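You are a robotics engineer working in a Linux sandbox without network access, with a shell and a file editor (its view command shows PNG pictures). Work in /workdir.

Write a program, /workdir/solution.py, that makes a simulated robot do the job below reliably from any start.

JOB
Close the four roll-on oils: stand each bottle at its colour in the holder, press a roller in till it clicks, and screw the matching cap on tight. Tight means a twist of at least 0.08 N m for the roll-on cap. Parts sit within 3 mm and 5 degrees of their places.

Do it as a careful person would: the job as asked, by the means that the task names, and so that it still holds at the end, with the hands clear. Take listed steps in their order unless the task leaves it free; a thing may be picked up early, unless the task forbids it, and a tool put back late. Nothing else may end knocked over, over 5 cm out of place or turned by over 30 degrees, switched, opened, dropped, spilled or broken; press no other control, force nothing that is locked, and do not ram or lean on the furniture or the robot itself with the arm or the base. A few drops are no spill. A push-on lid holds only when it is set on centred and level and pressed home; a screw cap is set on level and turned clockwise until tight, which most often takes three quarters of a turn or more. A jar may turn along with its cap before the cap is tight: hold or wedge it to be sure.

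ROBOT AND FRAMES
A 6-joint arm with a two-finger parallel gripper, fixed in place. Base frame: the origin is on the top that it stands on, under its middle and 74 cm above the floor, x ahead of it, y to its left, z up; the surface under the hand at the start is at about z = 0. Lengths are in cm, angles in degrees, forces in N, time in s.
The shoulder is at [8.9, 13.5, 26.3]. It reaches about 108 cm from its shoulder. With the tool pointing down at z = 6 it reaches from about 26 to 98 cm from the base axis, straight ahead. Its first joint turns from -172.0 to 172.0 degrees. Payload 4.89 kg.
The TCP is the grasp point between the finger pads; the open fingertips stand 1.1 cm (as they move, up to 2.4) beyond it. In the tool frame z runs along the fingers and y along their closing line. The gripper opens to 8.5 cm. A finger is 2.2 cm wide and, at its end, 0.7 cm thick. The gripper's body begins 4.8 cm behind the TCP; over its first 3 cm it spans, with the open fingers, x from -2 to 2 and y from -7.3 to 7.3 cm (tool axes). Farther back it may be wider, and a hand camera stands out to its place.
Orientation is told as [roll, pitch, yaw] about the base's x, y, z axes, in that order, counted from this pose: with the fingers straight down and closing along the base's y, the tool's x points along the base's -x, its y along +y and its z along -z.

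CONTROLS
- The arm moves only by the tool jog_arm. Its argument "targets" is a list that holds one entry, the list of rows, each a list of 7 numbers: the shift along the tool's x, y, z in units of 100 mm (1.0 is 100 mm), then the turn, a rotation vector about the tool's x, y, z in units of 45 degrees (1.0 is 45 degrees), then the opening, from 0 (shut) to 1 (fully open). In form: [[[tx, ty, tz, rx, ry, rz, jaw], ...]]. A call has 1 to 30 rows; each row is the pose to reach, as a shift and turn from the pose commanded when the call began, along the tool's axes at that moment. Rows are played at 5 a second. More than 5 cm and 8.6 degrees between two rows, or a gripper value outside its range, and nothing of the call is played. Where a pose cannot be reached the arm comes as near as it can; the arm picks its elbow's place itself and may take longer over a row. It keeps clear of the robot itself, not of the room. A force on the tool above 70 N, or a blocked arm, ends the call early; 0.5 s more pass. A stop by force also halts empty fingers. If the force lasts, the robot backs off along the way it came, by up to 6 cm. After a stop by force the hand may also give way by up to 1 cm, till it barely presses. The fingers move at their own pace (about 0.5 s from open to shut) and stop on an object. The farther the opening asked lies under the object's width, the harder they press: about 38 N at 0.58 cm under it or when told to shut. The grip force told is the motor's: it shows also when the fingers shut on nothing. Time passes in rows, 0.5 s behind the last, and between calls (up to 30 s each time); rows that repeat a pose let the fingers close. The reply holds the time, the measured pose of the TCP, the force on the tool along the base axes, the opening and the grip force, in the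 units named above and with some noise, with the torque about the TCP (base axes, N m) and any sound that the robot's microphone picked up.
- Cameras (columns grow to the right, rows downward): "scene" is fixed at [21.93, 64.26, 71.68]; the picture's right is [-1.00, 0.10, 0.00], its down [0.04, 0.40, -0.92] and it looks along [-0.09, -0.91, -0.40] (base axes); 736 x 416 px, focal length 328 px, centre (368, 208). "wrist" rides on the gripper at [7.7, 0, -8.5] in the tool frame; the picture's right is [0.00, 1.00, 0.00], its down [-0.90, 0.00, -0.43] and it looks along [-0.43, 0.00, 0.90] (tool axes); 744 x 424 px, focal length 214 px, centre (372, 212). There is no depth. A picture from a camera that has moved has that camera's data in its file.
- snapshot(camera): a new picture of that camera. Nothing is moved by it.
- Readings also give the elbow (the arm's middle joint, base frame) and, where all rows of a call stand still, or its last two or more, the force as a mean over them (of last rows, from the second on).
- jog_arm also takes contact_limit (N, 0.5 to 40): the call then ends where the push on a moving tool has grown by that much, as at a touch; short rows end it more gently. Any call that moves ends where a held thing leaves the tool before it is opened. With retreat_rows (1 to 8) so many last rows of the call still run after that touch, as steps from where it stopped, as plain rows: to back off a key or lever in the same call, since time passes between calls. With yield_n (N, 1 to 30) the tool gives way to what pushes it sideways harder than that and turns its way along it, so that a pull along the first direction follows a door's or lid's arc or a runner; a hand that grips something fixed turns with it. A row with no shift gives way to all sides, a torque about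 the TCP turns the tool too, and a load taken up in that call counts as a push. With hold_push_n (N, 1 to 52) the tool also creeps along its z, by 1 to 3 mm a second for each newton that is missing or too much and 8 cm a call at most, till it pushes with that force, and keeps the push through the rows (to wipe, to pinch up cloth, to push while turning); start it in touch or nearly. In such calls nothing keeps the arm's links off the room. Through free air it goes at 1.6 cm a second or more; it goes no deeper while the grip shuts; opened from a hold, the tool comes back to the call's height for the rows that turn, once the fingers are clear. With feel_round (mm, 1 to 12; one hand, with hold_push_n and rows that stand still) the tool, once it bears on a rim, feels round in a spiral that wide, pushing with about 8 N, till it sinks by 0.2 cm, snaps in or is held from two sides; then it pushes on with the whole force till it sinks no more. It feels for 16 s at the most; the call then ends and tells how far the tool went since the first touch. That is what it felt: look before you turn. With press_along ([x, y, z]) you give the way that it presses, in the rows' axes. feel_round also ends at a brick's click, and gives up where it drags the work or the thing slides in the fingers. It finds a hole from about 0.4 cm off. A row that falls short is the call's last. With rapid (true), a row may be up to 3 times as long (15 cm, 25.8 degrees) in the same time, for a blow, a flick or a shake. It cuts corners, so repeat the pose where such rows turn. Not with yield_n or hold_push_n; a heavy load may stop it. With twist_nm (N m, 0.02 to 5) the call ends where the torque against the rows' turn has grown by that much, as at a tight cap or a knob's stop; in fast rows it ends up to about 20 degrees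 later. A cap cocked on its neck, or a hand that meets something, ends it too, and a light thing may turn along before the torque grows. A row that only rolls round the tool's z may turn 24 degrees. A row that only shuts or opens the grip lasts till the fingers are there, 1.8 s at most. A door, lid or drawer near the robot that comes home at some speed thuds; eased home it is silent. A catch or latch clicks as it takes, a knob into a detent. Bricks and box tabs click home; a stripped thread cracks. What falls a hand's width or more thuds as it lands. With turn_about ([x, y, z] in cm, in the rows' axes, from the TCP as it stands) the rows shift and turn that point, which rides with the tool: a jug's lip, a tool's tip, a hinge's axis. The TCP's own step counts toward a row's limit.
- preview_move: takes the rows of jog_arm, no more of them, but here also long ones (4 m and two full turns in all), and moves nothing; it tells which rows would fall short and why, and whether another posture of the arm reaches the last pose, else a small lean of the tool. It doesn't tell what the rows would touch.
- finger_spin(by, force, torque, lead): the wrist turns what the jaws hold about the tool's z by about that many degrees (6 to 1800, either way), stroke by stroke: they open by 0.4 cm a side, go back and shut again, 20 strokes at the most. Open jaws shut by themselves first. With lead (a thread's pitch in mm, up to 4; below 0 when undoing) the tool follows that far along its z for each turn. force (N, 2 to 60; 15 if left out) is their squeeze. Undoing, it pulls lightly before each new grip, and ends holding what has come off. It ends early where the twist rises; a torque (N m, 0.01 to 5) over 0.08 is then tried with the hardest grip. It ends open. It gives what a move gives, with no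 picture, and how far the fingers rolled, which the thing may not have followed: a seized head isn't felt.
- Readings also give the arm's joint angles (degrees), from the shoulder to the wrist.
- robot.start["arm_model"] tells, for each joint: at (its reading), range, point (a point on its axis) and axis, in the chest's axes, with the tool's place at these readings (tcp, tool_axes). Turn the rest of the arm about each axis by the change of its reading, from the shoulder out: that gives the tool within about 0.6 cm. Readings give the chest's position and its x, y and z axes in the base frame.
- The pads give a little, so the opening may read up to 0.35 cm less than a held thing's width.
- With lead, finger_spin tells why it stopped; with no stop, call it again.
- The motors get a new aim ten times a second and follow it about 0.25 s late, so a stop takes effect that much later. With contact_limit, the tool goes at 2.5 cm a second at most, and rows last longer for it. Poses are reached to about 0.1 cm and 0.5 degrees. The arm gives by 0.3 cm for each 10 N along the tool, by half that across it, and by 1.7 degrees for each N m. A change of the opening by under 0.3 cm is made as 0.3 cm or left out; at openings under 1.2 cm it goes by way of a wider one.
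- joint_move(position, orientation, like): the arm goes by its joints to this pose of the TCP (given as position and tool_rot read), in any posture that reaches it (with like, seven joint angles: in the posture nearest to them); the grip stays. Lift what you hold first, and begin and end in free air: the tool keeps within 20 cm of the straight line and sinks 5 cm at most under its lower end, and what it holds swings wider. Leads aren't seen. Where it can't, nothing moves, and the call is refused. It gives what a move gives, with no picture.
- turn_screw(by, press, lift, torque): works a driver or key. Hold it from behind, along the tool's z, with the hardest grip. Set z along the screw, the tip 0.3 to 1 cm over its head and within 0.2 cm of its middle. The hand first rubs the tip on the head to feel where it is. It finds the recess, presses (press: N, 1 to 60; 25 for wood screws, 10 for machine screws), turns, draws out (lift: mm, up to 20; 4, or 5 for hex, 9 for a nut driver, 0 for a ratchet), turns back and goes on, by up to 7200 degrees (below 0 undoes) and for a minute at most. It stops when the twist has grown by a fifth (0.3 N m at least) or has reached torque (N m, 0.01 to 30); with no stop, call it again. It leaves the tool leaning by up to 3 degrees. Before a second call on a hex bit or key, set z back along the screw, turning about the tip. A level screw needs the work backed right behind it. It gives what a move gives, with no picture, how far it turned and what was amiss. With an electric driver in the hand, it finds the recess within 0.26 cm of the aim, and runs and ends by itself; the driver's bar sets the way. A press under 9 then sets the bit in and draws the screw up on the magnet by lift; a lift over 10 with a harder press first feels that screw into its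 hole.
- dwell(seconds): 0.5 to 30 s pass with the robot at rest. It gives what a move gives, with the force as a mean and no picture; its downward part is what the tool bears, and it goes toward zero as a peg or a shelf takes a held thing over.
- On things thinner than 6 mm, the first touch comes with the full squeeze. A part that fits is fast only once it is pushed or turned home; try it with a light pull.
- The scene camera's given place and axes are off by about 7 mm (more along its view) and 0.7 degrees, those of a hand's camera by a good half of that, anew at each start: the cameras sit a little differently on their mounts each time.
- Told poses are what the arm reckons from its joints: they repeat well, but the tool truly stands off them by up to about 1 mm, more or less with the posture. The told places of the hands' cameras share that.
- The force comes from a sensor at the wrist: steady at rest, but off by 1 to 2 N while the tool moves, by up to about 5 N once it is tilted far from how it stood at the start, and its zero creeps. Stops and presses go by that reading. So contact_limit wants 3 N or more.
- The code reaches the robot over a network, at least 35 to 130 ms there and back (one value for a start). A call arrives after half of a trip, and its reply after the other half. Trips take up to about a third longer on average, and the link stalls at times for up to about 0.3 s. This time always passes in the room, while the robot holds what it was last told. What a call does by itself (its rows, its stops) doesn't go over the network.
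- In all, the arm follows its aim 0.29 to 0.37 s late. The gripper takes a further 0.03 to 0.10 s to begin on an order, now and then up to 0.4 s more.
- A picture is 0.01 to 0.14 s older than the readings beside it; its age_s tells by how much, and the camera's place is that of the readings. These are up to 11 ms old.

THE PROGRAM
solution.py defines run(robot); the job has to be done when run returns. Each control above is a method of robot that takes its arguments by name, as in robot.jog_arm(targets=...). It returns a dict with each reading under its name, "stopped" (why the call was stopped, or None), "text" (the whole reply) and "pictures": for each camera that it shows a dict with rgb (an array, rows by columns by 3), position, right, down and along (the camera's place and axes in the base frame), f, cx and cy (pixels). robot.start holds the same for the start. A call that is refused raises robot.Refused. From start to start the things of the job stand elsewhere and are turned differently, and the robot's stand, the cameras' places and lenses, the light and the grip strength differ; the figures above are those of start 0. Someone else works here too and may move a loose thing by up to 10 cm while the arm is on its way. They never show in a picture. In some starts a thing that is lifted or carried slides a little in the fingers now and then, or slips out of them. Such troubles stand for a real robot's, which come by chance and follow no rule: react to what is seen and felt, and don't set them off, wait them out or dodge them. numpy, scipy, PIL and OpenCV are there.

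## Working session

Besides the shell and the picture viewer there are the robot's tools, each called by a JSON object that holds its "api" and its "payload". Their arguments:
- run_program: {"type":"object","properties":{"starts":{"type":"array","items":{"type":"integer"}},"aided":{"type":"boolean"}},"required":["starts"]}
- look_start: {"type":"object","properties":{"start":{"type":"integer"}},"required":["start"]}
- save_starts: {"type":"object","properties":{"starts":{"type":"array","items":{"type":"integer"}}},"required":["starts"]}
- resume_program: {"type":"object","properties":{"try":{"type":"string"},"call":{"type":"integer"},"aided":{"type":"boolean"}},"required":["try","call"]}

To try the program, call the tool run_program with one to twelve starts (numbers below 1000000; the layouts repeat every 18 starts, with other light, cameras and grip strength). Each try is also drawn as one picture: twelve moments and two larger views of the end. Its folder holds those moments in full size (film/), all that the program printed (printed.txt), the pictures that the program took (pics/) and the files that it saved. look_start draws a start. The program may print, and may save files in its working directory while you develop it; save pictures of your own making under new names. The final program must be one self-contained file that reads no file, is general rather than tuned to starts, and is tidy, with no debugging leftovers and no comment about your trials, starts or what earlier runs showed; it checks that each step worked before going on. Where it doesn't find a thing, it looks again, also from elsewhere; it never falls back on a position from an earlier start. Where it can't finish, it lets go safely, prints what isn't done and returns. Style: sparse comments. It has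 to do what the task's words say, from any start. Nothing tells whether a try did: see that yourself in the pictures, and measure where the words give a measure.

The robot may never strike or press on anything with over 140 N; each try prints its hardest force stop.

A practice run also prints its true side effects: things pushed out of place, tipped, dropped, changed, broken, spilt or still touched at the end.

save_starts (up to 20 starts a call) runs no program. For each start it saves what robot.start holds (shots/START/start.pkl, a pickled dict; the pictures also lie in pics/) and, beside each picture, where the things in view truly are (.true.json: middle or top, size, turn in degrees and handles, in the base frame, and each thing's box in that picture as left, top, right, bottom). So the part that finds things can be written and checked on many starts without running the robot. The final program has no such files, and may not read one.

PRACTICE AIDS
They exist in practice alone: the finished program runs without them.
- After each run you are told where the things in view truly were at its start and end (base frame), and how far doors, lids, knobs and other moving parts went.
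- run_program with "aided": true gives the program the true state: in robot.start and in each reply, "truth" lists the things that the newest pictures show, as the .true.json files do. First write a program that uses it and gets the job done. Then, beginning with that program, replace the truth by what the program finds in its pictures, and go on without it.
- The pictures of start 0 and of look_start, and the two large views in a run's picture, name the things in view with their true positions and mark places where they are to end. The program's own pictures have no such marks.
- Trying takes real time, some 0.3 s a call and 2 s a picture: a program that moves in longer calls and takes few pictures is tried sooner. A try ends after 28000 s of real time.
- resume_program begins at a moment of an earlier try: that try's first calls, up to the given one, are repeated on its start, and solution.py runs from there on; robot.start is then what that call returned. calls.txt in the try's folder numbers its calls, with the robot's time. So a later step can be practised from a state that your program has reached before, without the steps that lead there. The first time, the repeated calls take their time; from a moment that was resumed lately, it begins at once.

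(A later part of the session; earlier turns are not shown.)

```bash
cd /workdir && ls && wc -l src/*.py && cat src/a_base.py src/b_view.py src/c_holder.py
```

```text
build.sh
core.py
dev.py
exp1.py
exp2.py
exp3.py
exp4.py
lib0.py
pics
runs
shots
show.py
solution.py
src
start0
t1.py
t10.py
t2.py
t3.py
t4.py
t5.py
t6.py
t7.py
t8.py
t9.py
tmp
   55 src/a_base.py
  111 src/b_view.py
  118 src/c_holder.py
  242 src/d_parts.py
  198 src/e_bench.py
   91 src/m_arm.py
  815 total
"""Close four roll-on oils: bottles into the holder, rollers pressed in, caps screwed on.

Lengths are in cm and angles in degrees, in the base frame unless said otherwise.
"""
import itertools
from dataclasses import dataclass, field, replace

import cv2
import numpy as np
from scipy.optimize import least_squares
from scipy.spatial.transform import Rotation

UP = np.array([0.0, 0.0, 1.0])
TOOL_DOWN = np.diag([-1.0, 1.0, -1.0])

# name: (hue, half the hue range, least saturation)
HUES = {"orange": (33, 20, 0.30), "green": (133, 32, 0.17), "purple": (267, 27, 0.17),
        "pink": (338, 32, 0.11), "blue": (210, 20, 0.30)}
COLOURS = ("orange", "green", "pink", "purple")


def unit(v):
    v = np.asarray(v, float)
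    return v / np.linalg.norm(v, axis=-1, keepdims=True)


def wrap(angle, period=360.0):
    return (angle + period / 2) % period - period / 2


def heading(yaw):
    return np.array([np.cos(np.radians(yaw)), np.sin(np.radians(yaw)), 0.0])


def bearing(v):
    return float(np.degrees(np.arctan2(v[1], v[0])))


def at_height(p, z):
    return np.array([p[0], p[1], z], float)


def apart(p, q):
    return float(np.hypot(p[0] - q[0], p[1] - q[1]))


def turn(vector):
    return Rotation.from_rotvec(vector, degrees=True).as_matrix()


def tool(yaw, lean=0.0):
    """Tool axes. At yaw 0 the camera is on the -x side; a lean above 0 brings it on top."""
    return turn([0, 0, yaw]) @ turn([0, lean, 0]) @ TOOL_DOWN


# ---------------------------------------------------------------- pictures

class View:
    """A white-balanced picture with its camera.

    `mount` corrects the told camera pose; `tips` are corners of the two fingertips.
    """

    def __init__(self, picture, mount, tips=None):
        self.f = float(picture["f"])
        self.centre = np.array([picture["cx"], picture["cy"]]) - 0.5
        self.told_position = np.array(picture["position"], float)
        self.told_axes = np.column_stack([picture[k] for k in ("right", "down", "along")])
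        self.tips = tips
        self.set_mount(mount)
        rgb = np.asarray(picture["rgb"], np.float32)[:, :, :3]
        small = cv2.resize(rgb, None, fx=0.25, fy=0.25, interpolation=cv2.INTER_AREA).reshape(-1, 3)
        grey = small.mean(1)
        low, high = np.percentile(grey, [15, 50])
        dark = small[(grey >= low) & (grey <= high)] + 1.0
        cast = np.median(dark / dark.mean(1, keepdims=True), 0)
        # clipped highlights carry no cast
        fade = np.clip((255.0 - rgb.min(2, keepdims=True)) / 40.0, 0, 1)
        self.rgb = (rgb * (1 + (1 / cast - 1) * fade)).astype(np.float32)
        self.size = np.array(rgb.shape[1::-1])
        self._maps = {}

    def set_mount(self, mount):
        self.position = self.told_position + self.told_axes @ mount[:3]
        self.axes = self.told_axes @ turn(mount[3:])

    def project(self, points):
        local = (np.asarray(points) - self.position) @ self.axes
        return self.centre + self.f * local[..., :2] / np.maximum(local[..., 2:], 0.5)

    def cast(self, pixel, z):
        """Where the pixel's ray meets the height z, or None."""
        ray = self.axes @ np.append((np.asarray(pixel) - self.centre) / self.f, 1.0)
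        if ray[2] > -0.2 * np.linalg.norm(ray):
            return None
        return self.position + ray * (z - self.position[2]) / ray[2]

    def shows(self, pixels, margin=2.0):
        """Which pixels are in the picture and clear of the gripper."""
        u, v = pixels[..., 0], pixels[..., 1]
        ok = (u > margin) & (v > margin) & (u < self.size[0] - 1 - margin) & (v < self.size[1] - 1 - margin)
        if self.tips is None:
            return ok
        tips = self.project(self.tips)
        middle, inner = tips[:, 0].mean(), np.abs(tips[:, 0] - tips[:, 0].mean()).min()
        side = np.abs(u - middle)
        top = tips[:, 1].min() + 0.45 * np.clip(side - inner - 25, 0, 240)
        return ok & ((v < top - margin) | ((side < inner - margin) & (v < tips[:, 1].min() + 80)))

    def map(self, name):
        """Brightness ("white"), how much of a named colour there is, or pink that may be washed out ("pale")."""
        if name not in self._maps:
            r, g, b = self.rgb.transpose(2, 0, 1)
            if name == "white":
                found = (r + g + b) / 3
            elif name == "pale":
                found = self.map("pink") + 0.4 * self.map("white")
            else:
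                hue = np.radians(HUES[name][0])
                found = (r - (g + b) / 2) * np.cos(hue) + 0.866 * (g - b) * np.sin(hue)
            self._maps[name] = np.ascontiguousarray(found, np.float32)
        return self._maps[name]

    def mask(self, name):
        if "hsv" not in self._maps:
            self._maps["hsv"] = cv2.cvtColor(cv2.GaussianBlur(self.rgb, (0, 0), 0.8), cv2.COLOR_RGB2HSV)
        if ("mask", name) not in self._maps:
            h, s, v = self._maps["hsv"].transpose(2, 0, 1)
            hue, spread, least = HUES[name]
            found = (np.abs(wrap(h - hue)) < spread) & (s > least) & (s * v > 13)
            self._maps["mask", name] = found.astype(np.uint8)
        return self._maps["mask", name]

    def blobs(self, mask, z):
        """Middle and area of each patch of the mask, as if it lay at height z."""
        _, _, stats, middles = cv2.connectedComponentsWithStats(mask)
        found = []
        for (*_, count), pixel in zip(stats[1:], middles[1:]):
            point = self.cast(pixel, z) if count >= 8 else None
            if point is not None:
                depth = (point - self.position) @ self.axes[:, 2]
                found.append((point, count * depth ** 3 / self.f ** 2 / (self.position[2] - z)))
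        return found


def sample(image, pixels):
    flat = np.asarray(pixels, np.float32).reshape(-1, 1, 2)
    values = [cv2.remap(image, flat[i:i + 30000], None, cv2.INTER_LINEAR, borderMode=cv2.BORDER_REPLICATE)
              for i in range(0, len(flat), 30000)]
    return np.concatenate(values).reshape(pixels.shape[:-1] + image.shape[2:])


def find_edges(image, pixels, normals, reach):
    """Offset along each normal to where the image falls most steeply, and the size of that fall."""
    steps = np.arange(-reach - 2.0, reach + 2.01, 0.5)
    along = normals[:, ::-1] * [1, -1]
    lines = pixels[:, None] + steps[:, None] * normals[:, None]
    profile = sum(sample(image, lines + k * along[:, None]) for k in (-0.8, 0, 0.8)) / 3
    fall = profile[:, :-4] + profile[:, 1:-3] - profile[:, 3:-1] - profile[:, 4:]
    steps = steps[2:-2]
    best = np.argmax((fall * (1 - 0.25 * (steps / (reach + 1)) ** 2))[:, 1:-1], 1) + 1
    before, peak, after = (fall[np.arange(len(best)), best + k] for k in (-1, 0, 1))
    shift = np.clip(0.5 * (before - after) / np.minimum(before - 2 * peak + after, -1e-6), -1, 1)
    return steps[best] + 0.5 * shift, peak / 2


# ---------------------------------------------------------------- the holder

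HOLDER_HALF = (12.5, 3.5)
HOLDER_TOP = 3.0
PITCH = 6.2
LABEL_HALF = (2.0, 0.85)
LABEL_OFF = 2.15
POCKET_HALF = 1.25
POCKET_OFF = -0.5
SLOTS = (np.arange(4) - 1.5) * PITCH


@dataclass
class Holder:
    """Its x runs along the row of pockets, its y toward the colour labels."""
    x: float
    y: float
    yaw: float
    colours: tuple

    def place(self, local):
        return np.asarray(local, float) @ turn([0, 0, self.yaw]).T + [self.x, self.y, 0.0]

    def local(self, points):
        return (np.asarray(points, float) - [self.x, self.y, 0.0]) @ turn([0, 0, self.yaw])

    def pocket(self, colour):
        return self.place([SLOTS[self.colours.index(colour)], POCKET_OFF, 0.0])

    def covers(self, point, margin=0.0):
        return bool(np.all(np.abs(self.local(point)[:2]) < np.add(HOLDER_HALF, margin)))


def rectangle(x, y, half_x, half_y, z, step=0.35):
    """Points on a level rectangle's sides, with their outward directions."""
    points, outward = [], []
    for (nx, ny), half, out in (((1, 0), half_y, half_x), ((0, 1), half_x, half_y)):
        for sign, s in itertools.product((1, -1), np.linspace(0.3 - half, half - 0.3, int(2 * half / step))):
            points.append([x + nx * sign * out + ny * s, y + ny * sign * out + nx * s, z])
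            outward.append([nx * sign, ny * sign, 0.0])
    return np.array(points), np.array(outward)


def rate_holder(view, holder):
    """How well a holder with this pose fits the picture, and its colours in order."""
    spots = [[(s + d, LABEL_OFF, HOLDER_TOP) for d in (-1.2, 0, 1.2)] for s in SLOTS]
    labels = view.project(holder.place(spots))
    if not view.shows(labels).all():
        return 0.0, None
    amounts = {c: sample(view.mask(c).astype(np.float32), labels).mean(1) for c in COLOURS}
    order = max(itertools.permutations(COLOURS), key=lambda o: sum(amounts[c][i] for i, c in enumerate(o)))
    top = [(x, y, HOLDER_TOP) for x in (-PITCH, 0, PITCH) for y in (-2.3, -0.5)]
    around = [(x, y, 0.0) for x in (-9, -3, 3, 9) for y in (-7.0, 6.5)]
    light, dark = (sample(view.map("white"), view.project(holder.place(p))) for p in (top, around))
    plate = np.mean(light > 1.3 * np.median(dark))
    return plate * sum(amounts[c][i] for i, c in enumerate(order)) / 4, order


def spot_holder(view):
    """The holder by its row of labels, with its rating."""
    marks = [(c, p) for c in COLOURS for p, area in view.blobs(view.mask(c), HOLDER_TOP) if 2.5 < area < 15]
    best = (0.0, None)
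    for (c1, p), (c2, q) in itertools.permutations(marks, 2):
        steps = round(apart(p, q) / PITCH)
        if c1 == c2 or not 2 <= steps <= 3 or abs(apart(p, q) / steps / PITCH - 1) > 0.1:
            continue
        yaw = bearing(q - p)
        for first in range(4 - steps):
            middle = (p + q) / 2 - heading(yaw) * (SLOTS[first] + steps * PITCH / 2) - heading(yaw + 90) * LABEL_OFF
            holder = Holder(middle[0], middle[1], yaw, COLOURS)
            rating, holder.colours = rate_holder(view, holder)
            if rating > best[0]:
                best = (rating, holder)
    return best


HOLDER_EDGES = [rectangle(s, LABEL_OFF, *LABEL_HALF, HOLDER_TOP) for s in SLOTS]
HOLDER_EDGES.append(rectangle(0, 0, *HOLDER_HALF, HOLDER_TOP))


def holder_edges(view, holder, reach):
    """Model points on the labels' and the top's edges, and where the picture has them."""
    found = []
    for index, (points, outward) in enumerate(HOLDER_EDGES):
        pixels = view.project(holder.place(points))
        along = unit(view.project(holder.place(points + 0.05 * np.cross(outward, UP))) - pixels)
        normals = along[:, ::-1] * [1, -1]
        out = view.project(holder.place(points + 0.05 * outward)) - pixels
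        normals *= np.sign(np.sum(normals * out, 1, keepdims=True))
        label = index < 4
        offsets, falls = find_edges(view.map(holder.colours[index] if label else "white"), pixels, normals, reach)
        ok = view.shows(pixels, reach + 2) & (falls > (8 if label else 20))
        found.append((points[ok], (pixels + offsets[:, None] * normals)[ok], normals[ok], np.full(ok.sum(), label)))
    return [np.concatenate(column) for column in zip(*found)]


def fit_holder(views, holder, mount, calibrate=False):
    """Refines the holder's pose, and with `calibrate` the camera's mount; also gives the misfit in pixels."""
    first = np.array([holder.x, holder.y, holder.yaw, *mount, 0.0, 0.0])
    firmness = np.array([0.1, 0.1, 0.1, *[0.5 if calibrate else 1e3] * 6, 1.0, 1.0])
    state = first.copy()

    def misfit(x, edges):
        moved, rows = Holder(*x[:3], holder.colours), []
        for view, (points, pixels, normals, label) in zip(views, edges):
            view.set_mount(x[3:9])
            rows.append(np.sum((view.project(moved.place(points)) - pixels) * normals, 1) + np.where(label, *x[9:]))
        return np.concatenate(rows + [(x - first) * firmness])

    for reach in (9, 5, 3, 2) if calibrate else (5, 3, 2):
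        for view in views:
            view.set_mount(state[3:9])
        edges = [holder_edges(view, Holder(*state[:3], holder.colours), reach) for view in views]
        state = least_squares(misfit, state, args=(edges,), loss="soft_l1", f_scale=0.3, max_nfev=25).x
    errors = np.abs(misfit(state, edges)[:-len(state)])
    return Holder(*state[:3], holder.colours), state[3:9], np.median(errors) if len(errors) > 60 else np.inf
```

```bash
cd /workdir && cat src/d_parts.py src/e_bench.py
```

```text
# ---------------------------------------------------------------- the loose parts

def lathe(*profile):
    """Corners of a convex round piece from (radius, height) pairs."""
    angles = np.linspace(0, 2 * np.pi, 32, endpoint=False)
    return np.concatenate([np.column_stack([r * np.cos(angles), r * np.sin(angles), np.full(32, z)])
                           for r, z in profile])


def cuboid(half, low, high):
    return np.array(list(itertools.product((-half, half), (-half, half), (low, high))))


@dataclass(eq=False)
class Kind:
    """A part's shape about its middle; z runs from its foot to its head."""
    name: str
    length: float
    radius: float
    width: float       # where it is gripped
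    lying_height: float
    lying_tilt: float
    pieces: tuple


BOTTLE = Kind("bottle", 7.0, 1.2, 2.4, 1.2, 90, (cuboid(1.2, -3.5, 2.0), lathe((0.8, 2.0), (0.8, 3.5))))
CAP = Kind("cap", 3.3, 1.2, 2.4, 1.2, 90, (lathe((1.2, -1.65), (1.2, 1.55), (1.1, 1.65)),))
ROLLER = Kind("roller", 2.2, 0.8, 1.4, 0.75, 97, (
    lathe((0.44, -1.1), (0.6, -0.93), (0.6, -0.38)), lathe((0.78, -0.38), (0.78, -0.22)),
    lathe((0.7, -0.22), (0.7, 0.66), (0.5, 0.87))))


@dataclass(eq=False)
class Part:
    """`tilt` is 0 when it stands and 180 when upside down; lying, its head points along `yaw`."""
    kind: Kind
    colour: str
    centre: np.ndarray
    yaw: float = 0.0
    tilt: float = 0.0
    rating: float = 0.0

    @property
    def axes(self):
        return turn([0, 0, self.yaw]) @ turn([0, self.tilt, 0])

    @property
    def lying(self):
        return 45 < self.tilt < 135

    @property
    def upright(self):
        return self.tilt <= 45

    @property
    def shade(self):
        return "pale" if self.kind is CAP and self.colour == "pink" else self.colour

    def place(self, local):
        return np.asarray(local) @ self.axes.T + self.centre

    def __str__(self):
        return self.kind.name if self.kind is ROLLER else f"{self.colour} {self.kind.name}"


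def outline(view, part, spacing=1.5):
    """The part's outline in the picture: its own points, their pixels and the outward normals."""
    hulls = []
    for piece in part.kind.pieces:
        pixels = view.project(part.place(piece))
        order = cv2.convexHull(pixels.astype(np.float32), returnPoints=False)[:, 0]
        corners = pixels[order]
        sides = np.roll(corners, -1, 0) - corners
        lengths = np.linalg.norm(sides, axis=1) + 1e-9
        normals = sides[:, ::-1] * [1, -1] / lengths[:, None]
        normals *= np.sign(np.sum(normals * (corners - corners.mean(0))))
        hulls.append((piece[order], corners, lengths, normals))
    found = []
    for index, (points, corners, lengths, normals) in enumerate(hulls):
        ends = np.cumsum(lengths)
        at = np.arange(0.01, ends[-1], max(spacing, ends[-1] / 150))
        side = np.searchsorted(ends, at)
        share = (1 - (ends[side] - at) / lengths[side])[:, None]
        own = points[side] * (1 - share) + points[(side + 1) % len(points)] * share
        pixels = view.project(part.place(own))
        free = np.ones(len(own), bool)
        for other, (_, corners2, _, normals2) in enumerate(hulls):
            if other != index:
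                free &= (pixels @ normals2.T - np.sum(corners2 * normals2, 1)).max(1) > 0.3
        found.append((own[free], pixels[free], normals[side][free]))
    return [np.concatenate(column) for column in zip(*found)]


def part_edges(view, part, reach):
    points, pixels, normals = outline(view, part)
    ok = view.shows(pixels, reach + 2)
    if ok.sum() < 5:
        return None
    offsets, falls = find_edges(view.map(part.shade), pixels[ok], normals[ok], reach)
    clear = falls > max(5.0, 0.25 * np.percentile(falls, 70))
    return points[ok][clear], (pixels[ok] + offsets[:, None] * normals[ok])[clear], normals[ok][clear]


def fit_part(views, part, free="xya", reaches=(5, 3, 2)):
    """Fits the outline to the pictures' edges. `free` names what may change: x, y, z, yaw (a), tilt (t)."""
    if not part.lying and part.kind in (CAP, ROLLER):
        free = free.replace("a", "")
    chosen = ["xyzat".index(k) for k in free]
    scale = np.array([1.0, 1.0, 1.0, 40.0, 40.0])

    def moved(change):
        full = np.zeros(5)
        full[chosen] = change
        full *= scale
        return replace(part, centre=part.centre + full[:3], yaw=part.yaw + full[3], tilt=part.tilt + full[4])

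    for reach in reaches:
        edges = [(view, e) for view in views if (e := part_edges(view, part, reach)) is not None]
        if sum(len(e[0]) for _, e in edges) < 12:
            break

        def misfit(change):
            trial = moved(change)
            return np.concatenate([np.sum((v.project(trial.place(p)) - q) * n, 1) for v, (p, q, n) in edges])

        errors = misfit(np.zeros(len(chosen)))
        slopes = np.column_stack([(misfit(1e-3 * e) - errors) / 1e-3 for e in np.eye(len(chosen))]
                                 + [np.ones(len(errors))])
        prior = np.diag([2.0] * len(chosen) + [0.1 * len(errors)])
        step = np.zeros(len(chosen) + 1)
        for softness in (reach, 0.5 * reach, 0.3 * reach, 0.2 * reach):
            weights = 1 / (1 + ((errors + slopes @ step) / softness) ** 2)
            step = -np.linalg.solve(slopes.T * weights @ slopes + prior, slopes.T @ (weights * errors))
        part = moved(step[:-1])
    return part


def rate_part(view, part):
    """The share of the part's outline that lies on an edge of its colour; None when out of sight."""
    _, pixels, normals = outline(view, part)
    ok = view.shows(pixels, 4)
    if len(pixels) < 10 or ok.mean() < 0.6:
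        return None
    pixels, normals = pixels[ok], normals[ok]
    image, within = view.map(part.shade), pixels - 2.5 * normals
    inside, outside = (np.median(sample(image, p)) for p in (within, pixels + 3.5 * normals))
    tints = {c: np.mean(sample(view.map(c), within)) for c in HUES}
    tint = max(tints, key=tints.get)
    if part.kind is ROLLER:
        if inside < 1.25 * outside or tints[tint] > 0.2 * inside:
            return 0.0
    elif tint != part.colour or tints[tint] < 6:
        return 0.0
    offsets, falls = find_edges(image, pixels, normals, 2.5)
    offsets -= np.clip(np.median(offsets), -0.5, 0.5)
    return float(np.mean((falls > max(0.2 * (inside - outside), 4.0)) * np.exp(-offsets ** 2 / 1.3)))


def rated(views, part):
    """The part with its rating over those pictures that have it in sight; near ones count most."""
    marks = [(r, np.linalg.norm(v.position - part.centre) ** -2) for v in views
             if (r := rate_part(v, part)) is not None]
    if not marks:
        return replace(part, rating=0.0)
    ratings, weights = np.array(marks).T
    return replace(part, rating=0.3 * ratings.max() + 0.7 * np.average(ratings, weights=weights))


def hollowness(views, cap, end):
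    """How dark the cap's end face (-1 foot, 1 head) is within its rim: a sum of votes, above 0 if open."""
    angles = np.linspace(0, 2 * np.pi, 16, endpoint=False)
    ring = np.column_stack([np.cos(angles), np.sin(angles), 0 * angles])
    face = np.array([0, 0, end * CAP.length / 2])
    votes = 0.0
    for view in views:
        sight = view.position - cap.place(face)
        facing = end * unit(sight) @ cap.axes[:, 2]
        size = facing * view.f / np.linalg.norm(sight)
        rim, hole = (view.project(cap.place(ring * r + face)) for r in (1.03, 0.45))
        if size > 2.8 and view.shows(rim).all() and (rate_part(view, cap) or 0) > 0.4:
            light = view.map("white")
            ratio = np.median(sample(light, hole)) / np.median(sample(light, rim))
            votes += np.clip((0.86 - ratio) / 0.1, -1, 1) * (size / 6) ** 2
    return votes


def face_cap(views, cap):
    """The cap with its head and foot the right way round."""
    if hollowness(views, cap, -1) >= hollowness(views, cap, 1):
        return cap
    return replace(cap, yaw=cap.yaw + 180) if cap.lying else replace(cap, tilt=180 - cap.tilt)


def silhouette(view, part, origin, shape, grow=0):
    mask = np.zeros(shape, np.uint8)
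    for piece in part.kind.pieces:
        hull = cv2.convexHull((view.project(part.place(piece)) - origin).astype(np.float32))
        corners = np.round(np.clip(hull, -2000, 2000) * 8).astype(np.int32)
        cv2.fillConvexPoly(mask, corners, 1, shift=3)
        if grow:
            cv2.polylines(mask, [corners], True, 1, 2 * grow + 1, shift=3)
    return mask


def guesses(view, kind, colour, patch, origin, level):
    """For each way that the kind can rest, the pose whose silhouette best matches the patch."""
    rows, columns = np.nonzero(patch)
    pixel = np.array([columns.mean(), rows.mean()]) + origin
    lying = (kind.lying_height, kind.lying_tilt, range(0, 180 if kind is CAP else 360, 20))
    standing = (kind.length / 2, 0, range(0, 90 if kind is BOTTLE else 1, 22))
    found = []
    for height, tilt, yaws in (standing, lying):
        centre = view.cast(pixel, height)
        if centre is None:
            continue
        centre = view.cast(pixel, height + level(centre))
        best = (0.5, None)
        for yaw in yaws:
            part = Part(kind, colour, centre, yaw, tilt)
            mask = silhouette(view, part, origin, patch.shape)
            if not 0.4 < mask.sum() / len(rows) < 2.5:
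                break
            overlap = (mask & patch).sum() / (mask | patch).sum()
            if overlap > best[0]:
                best = (overlap, part)
        if best[1] is not None:
            found.append(best[1])
    return found


def settle(views, part):
    """Fits the part to the pictures and finds out which way round it is."""
    part = rated(views, fit_part(views, part))
    if part.kind is CAP:
        return face_cap(views, part)
    if part.lying:
        shift = heading(part.yaw) * (-0.23 if part.kind is ROLLER else 0.0)
        other = rated(views, fit_part(views, replace(part, yaw=part.yaw + 180, centre=part.centre + shift)))
        return max(part, other, key=lambda p: p.rating)
    return part


# ---------------------------------------------------------------- the bench and what is in the way

CARD_HALF, CARD_HEIGHT, CARD_DEPTH = 21.0, 26.5, 19.3
CARD_SLOPE = np.radians(63)
BLOCK_HALF, BLOCK_TOP = 5.5, 1.8
POCKET_FLOOR = 0.6
STAND = (0.5, -6.3, 0.0, 15.0, 16.2, 10.0)   # the robot's own base plate: x, y, yaw, half sizes, top
SURE = 0.55


def spot_card(views, holder):
    """The leaning instruction card behind the holder: the middle of its foot and its yaw, or None."""
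    slope = np.array([0, -np.cos(CARD_SLOPE), np.sin(CARD_SLOPE)])
    pairs = [([x, 0, 0] + 0.9 * slope, [x, 0.9, 0]) for x in np.linspace(-19, 19, 14)]
    pairs += [([side * (CARD_HALF - 0.9), 0, 0] + up * slope, [side * (CARD_HALF + 0.9), 0, 0] + up * slope)
              for side in (-1, 1) for up in (1, 2, 3.5, 5, 8, 12)]
    pairs = np.array(pairs, float)
    grid = (np.arange(-20, 21, 1.5), np.arange(-30, -6, 1.0), np.arange(-20, 21, 2.5))
    for _ in range(2):
        poses = np.array(list(itertools.product(*grid)))
        turns = turn(poses[:, 2:] * UP)
        points = holder.place(np.einsum("nij,pkj->npki", turns, pairs) + (poses * [1, 1, 0])[:, None, None])
        total, count = np.zeros(points.shape[:2]), np.full(points.shape[:2], 0.3)
        for view in views:
            pixels = view.project(points)
            seen = view.shows(pixels).all(2)
            light = np.log(sample(view.map("white"), pixels) + 5)
            total += seen * np.clip((light[..., 0] - light[..., 1]) / 0.5, -1, 1)
            count += seen
        ratings = (total / count).mean(1)
        best = poses[ratings >= ratings.max() - 0.01].mean(0)
        grid = [value + np.linspace(-1, 1, 9) * span for value, span in zip(best, (1.6, 1.2, 2.5))]
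    if ratings.max() < 0.35:
        return None
    return holder.place([best[0], best[1], 0]), holder.yaw + best[2]


def spot_block(views):
    """The blue block as an obstacle, or None."""
    best = (0.6, None)
    for view in views:
        contours, _ = cv2.findContours(view.mask("blue"), cv2.RETR_EXTERNAL, cv2.CHAIN_APPROX_NONE)
        for contour in (c[::3, 0] for c in contours if len(c) > 100):
            points = [view.cast(pixel, BLOCK_TOP) for pixel in contour]
            if any(p is None for p in points):
                continue
            points = np.array(points, np.float32)[:, :2].copy()
            (x, y), sides, yaw = cv2.minAreaRect(points)
            rating = cv2.contourArea(points) / (2 * BLOCK_HALF) ** 2
            rating = min(rating, 1.0) - 0.1 * np.abs(np.subtract(sides, 2 * BLOCK_HALF)).sum()
            if rating > best[0]:
                best = (rating, (x, y, yaw, sides[0] / 2, sides[1] / 2, BLOCK_TOP))
    return best[1]


def inside_box(point, box, margin=0.0):
    local = (at_height(point, 0) - at_height(box, 0)) @ turn([0, 0, box[2]])
    return abs(local[0]) < box[3] + margin and abs(local[1]) < box[4] + margin


class Bench:
    """What is known of the table: the fixed things, the loose parts, and how far each oil has come."""

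    def __init__(self, holder):
        self.holder = holder
        self.card = None
        self.block = None
        self.parts = []
        self.trodden = [np.zeros(3)]
        self.done = {BOTTLE: set(), ROLLER: set(), CAP: set()}

    def seated(self, colour):
        centre = at_height(self.holder.pocket(colour), POCKET_FLOOR + BOTTLE.length / 2)
        return Part(BOTTLE, colour, centre, self.holder.yaw)

    def level(self, point):
        """The height of the surface at this place."""
        if self.holder.covers(point):
            return HOLDER_TOP
        return BLOCK_TOP if self.block and inside_box(point, self.block) else 0.0

    def on_table(self, point, margin):
        corners = np.array(self.trodden, np.float32)[:, :2].copy()
        return cv2.pointPolygonTest(cv2.convexHull(corners), (float(point[0]), float(point[1])), True) > margin

    def find(self, kind, colour=None):
        return [p for p in self.parts if p.kind is kind and (kind is ROLLER or colour in (None, p.colour))]

    def missing(self):
        """Kind and colour of each loose part whose place isn't known."""
        wanted = [(kind, c) for kind in (BOTTLE, CAP) for c in COLOURS
                  if c not in self.done[kind] and not self.find(kind, c)]
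        return wanted + [(ROLLER, "white")] * (len(COLOURS) - len(self.done[ROLLER]) - len(self.find(ROLLER)))

    def forget(self, part):
        self.parts = [p for p in self.parts if p is not part]

    def remember(self, part):
        same = self.find(part.kind, part.colour)
        if part.kind is ROLLER:
            same = [p for p in same if apart(p.centre, part.centre) < 1.3]
        self.parts = [p for p in self.parts if p not in same] + [part]
        return part

    def card_gap(self, points):
        local = (points - self.card[0]) @ turn([0, 0, self.card[1]])
        face = local[..., 1] * np.sin(CARD_SLOPE) + local[..., 2] * np.cos(CARD_SLOPE)
        outside = np.stack([np.abs(local[..., 0]) - CARD_HALF,
                            np.max([face, -local[..., 1] - CARD_DEPTH, local[..., 2] - CARD_HEIGHT], 0)])
        return np.linalg.norm(np.maximum(outside, 0), axis=0) + np.minimum(outside.max(0), 0)

    def boxes(self, ignore=None):
        holder = self.holder
        found = [STAND, (holder.x, holder.y, holder.yaw, *HOLDER_HALF, HOLDER_TOP),
                 (holder.x, holder.y, holder.yaw, HOLDER_HALF[0] + 2.2, 1.2, 0.7)]
        found += [self.block] if self.block else []
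        for part in self.parts + [self.seated(c) for c in self.done[BOTTLE]]:
            if part is ignore:
                continue
            (x, y, z), radius, half = part.centre, part.kind.radius, part.kind.length / 2
            if part.lying:
                found.append((x, y, part.yaw, half, radius, z + radius))
            elif part.kind is not BOTTLE:
                found.append((x, y, part.yaw, radius, radius, z + half))
            else:
                neck = (1.2, 2.0) if part.colour in self.done[CAP] else (0.8, 1.6 * (part.colour in self.done[ROLLER]))
                found += [(x, y, part.yaw, radius, radius, z + 2.0), (x, y, part.yaw, neck[0], neck[0], z + half + neck[1])]
        return np.array(found, float)

    def clearance(self, spheres, boxes):
        """The least gap between spheres (x, y, z, radius) and the things on the table."""
        dx, dy = spheres[:, :1] - boxes[:, 0], spheres[:, 1:2] - boxes[:, 1]
        cos, sin = np.cos(np.radians(boxes[:, 2])), np.sin(np.radians(boxes[:, 2]))
        outside = np.stack([np.abs(dx * cos + dy * sin) - boxes[:, 3], np.abs(dy * cos - dx * sin) - boxes[:, 4],
                            spheres[:, 2:3] - boxes[:, 5]])
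        gaps = (np.linalg.norm(np.maximum(outside, 0), axis=0) + np.minimum(outside.max(0), 0)).min(1)
        if self.card:
            gaps = np.minimum(gaps, self.card_gap(spheres[:, :3]) - 0.3)
        return float((gaps - spheres[:, 3]).min())

    def backdrop(self, view):
        """Mask of the holder, of what stands in it, and of the card."""
        shape = view.rgb.shape[:2]
        mask = np.zeros(shape, np.uint8)
        for colour in self.done[BOTTLE]:
            bottle = self.seated(colour)
            for rise in (0.0, 2.0):
                mask |= silhouette(view, replace(bottle, centre=bottle.centre + rise * UP), 0, shape, 3)
        faces = [self.holder.place(rectangle(s, LABEL_OFF, 2.3, 1.15, HOLDER_TOP)[0]) for s in SLOTS]
        faces.append(self.holder.place(rectangle(0, 0, HOLDER_HALF[0] + 2.4, 1.4, 0.4)[0]))
        if self.card:
            slope = np.array([0, -np.cos(CARD_SLOPE), np.sin(CARD_SLOPE)])
            sheet = np.array([[x, 0, 0] + up * slope for x in np.linspace(-21, 21, 22) for up in np.arange(0.5, 30)])
            faces.append(sheet @ turn([0, 0, self.card[1]]).T + self.card[0])
        for face in faces:
            face = face[(face - view.position) @ view.axes[:, 2] > 2]
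            if len(face) > 2:
                cv2.fillConvexPoly(mask, cv2.convexHull(np.round(view.project(face)).astype(np.int32)), 1)
        return mask

    def patches(self, view, explained):
        """Coloured or bright patches that nothing known accounts for: colour, mask and the mask's origin."""
        grey = cv2.GaussianBlur(view.map("white"), (0, 0), 0.8)
        masks = [(c, view.mask(c)) for c in COLOURS]
        masks += [("white", (grey > least).astype(np.uint8)) for least in (205, 135, 170, 100, 240, 70)]
        for colour, mask in masks:
            _, labels, stats, middles = cv2.connectedComponentsWithStats(mask)
            for index in np.nonzero((stats[1:, 4] > 40) & (stats[1:, 4] < 15000))[0] + 1:
                left, top, width, height, count = stats[index]
                point = view.cast(middles[index], 1.0)
                if point is None or apart(point, view.position) > 1.3 * view.position[2]:
                    continue
                patch = labels[top:top + height, left:left + width] == index
                if explained[top:top + height, left:left + width][patch].mean() < 0.5 and view.shows(middles[index], 5):
                    yield colour, np.pad(patch, 12).astype(np.uint8), np.array([left - 12, top - 12])

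    def scan(self, views):
        """Finds the parts in the pictures that aren't where they were thought to be."""
        sure = [p for p in self.parts if rated(views, p).rating > 0.4]
        for view in views:
            explained = self.backdrop(view)
            for part in sure:
                explained |= silhouette(view, part, 0, explained.shape, 3)
            for colour, patch, origin in self.patches(view, explained):
                kinds = [(ROLLER, colour), (CAP, "pink")] if colour == "white" else [(BOTTLE, colour), (CAP, colour)]
                options = [guess for kind, shade in kinds if shade not in self.done[kind]
                           for guess in guesses(view, kind, shade, patch, origin, self.level)]
                options = [rated([view], fit_part([view], guess)) for guess in options]
                options = [settle(views, p) for p in options if p.rating > SURE]
                part = max(options, key=lambda p: p.rating, default=None)
                if part is None or part.rating < SURE:
                    continue
                rivals = [p for p in sure if p.kind is part.kind is not ROLLER and p.colour == part.colour]
                if all(rated(views, p).rating < part.rating for p in rivals):
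                    sure = [p for p in sure if p not in rivals] + [self.remember(part)]
                    explained |= silhouette(view, part, 0, explained.shape, 3)
```

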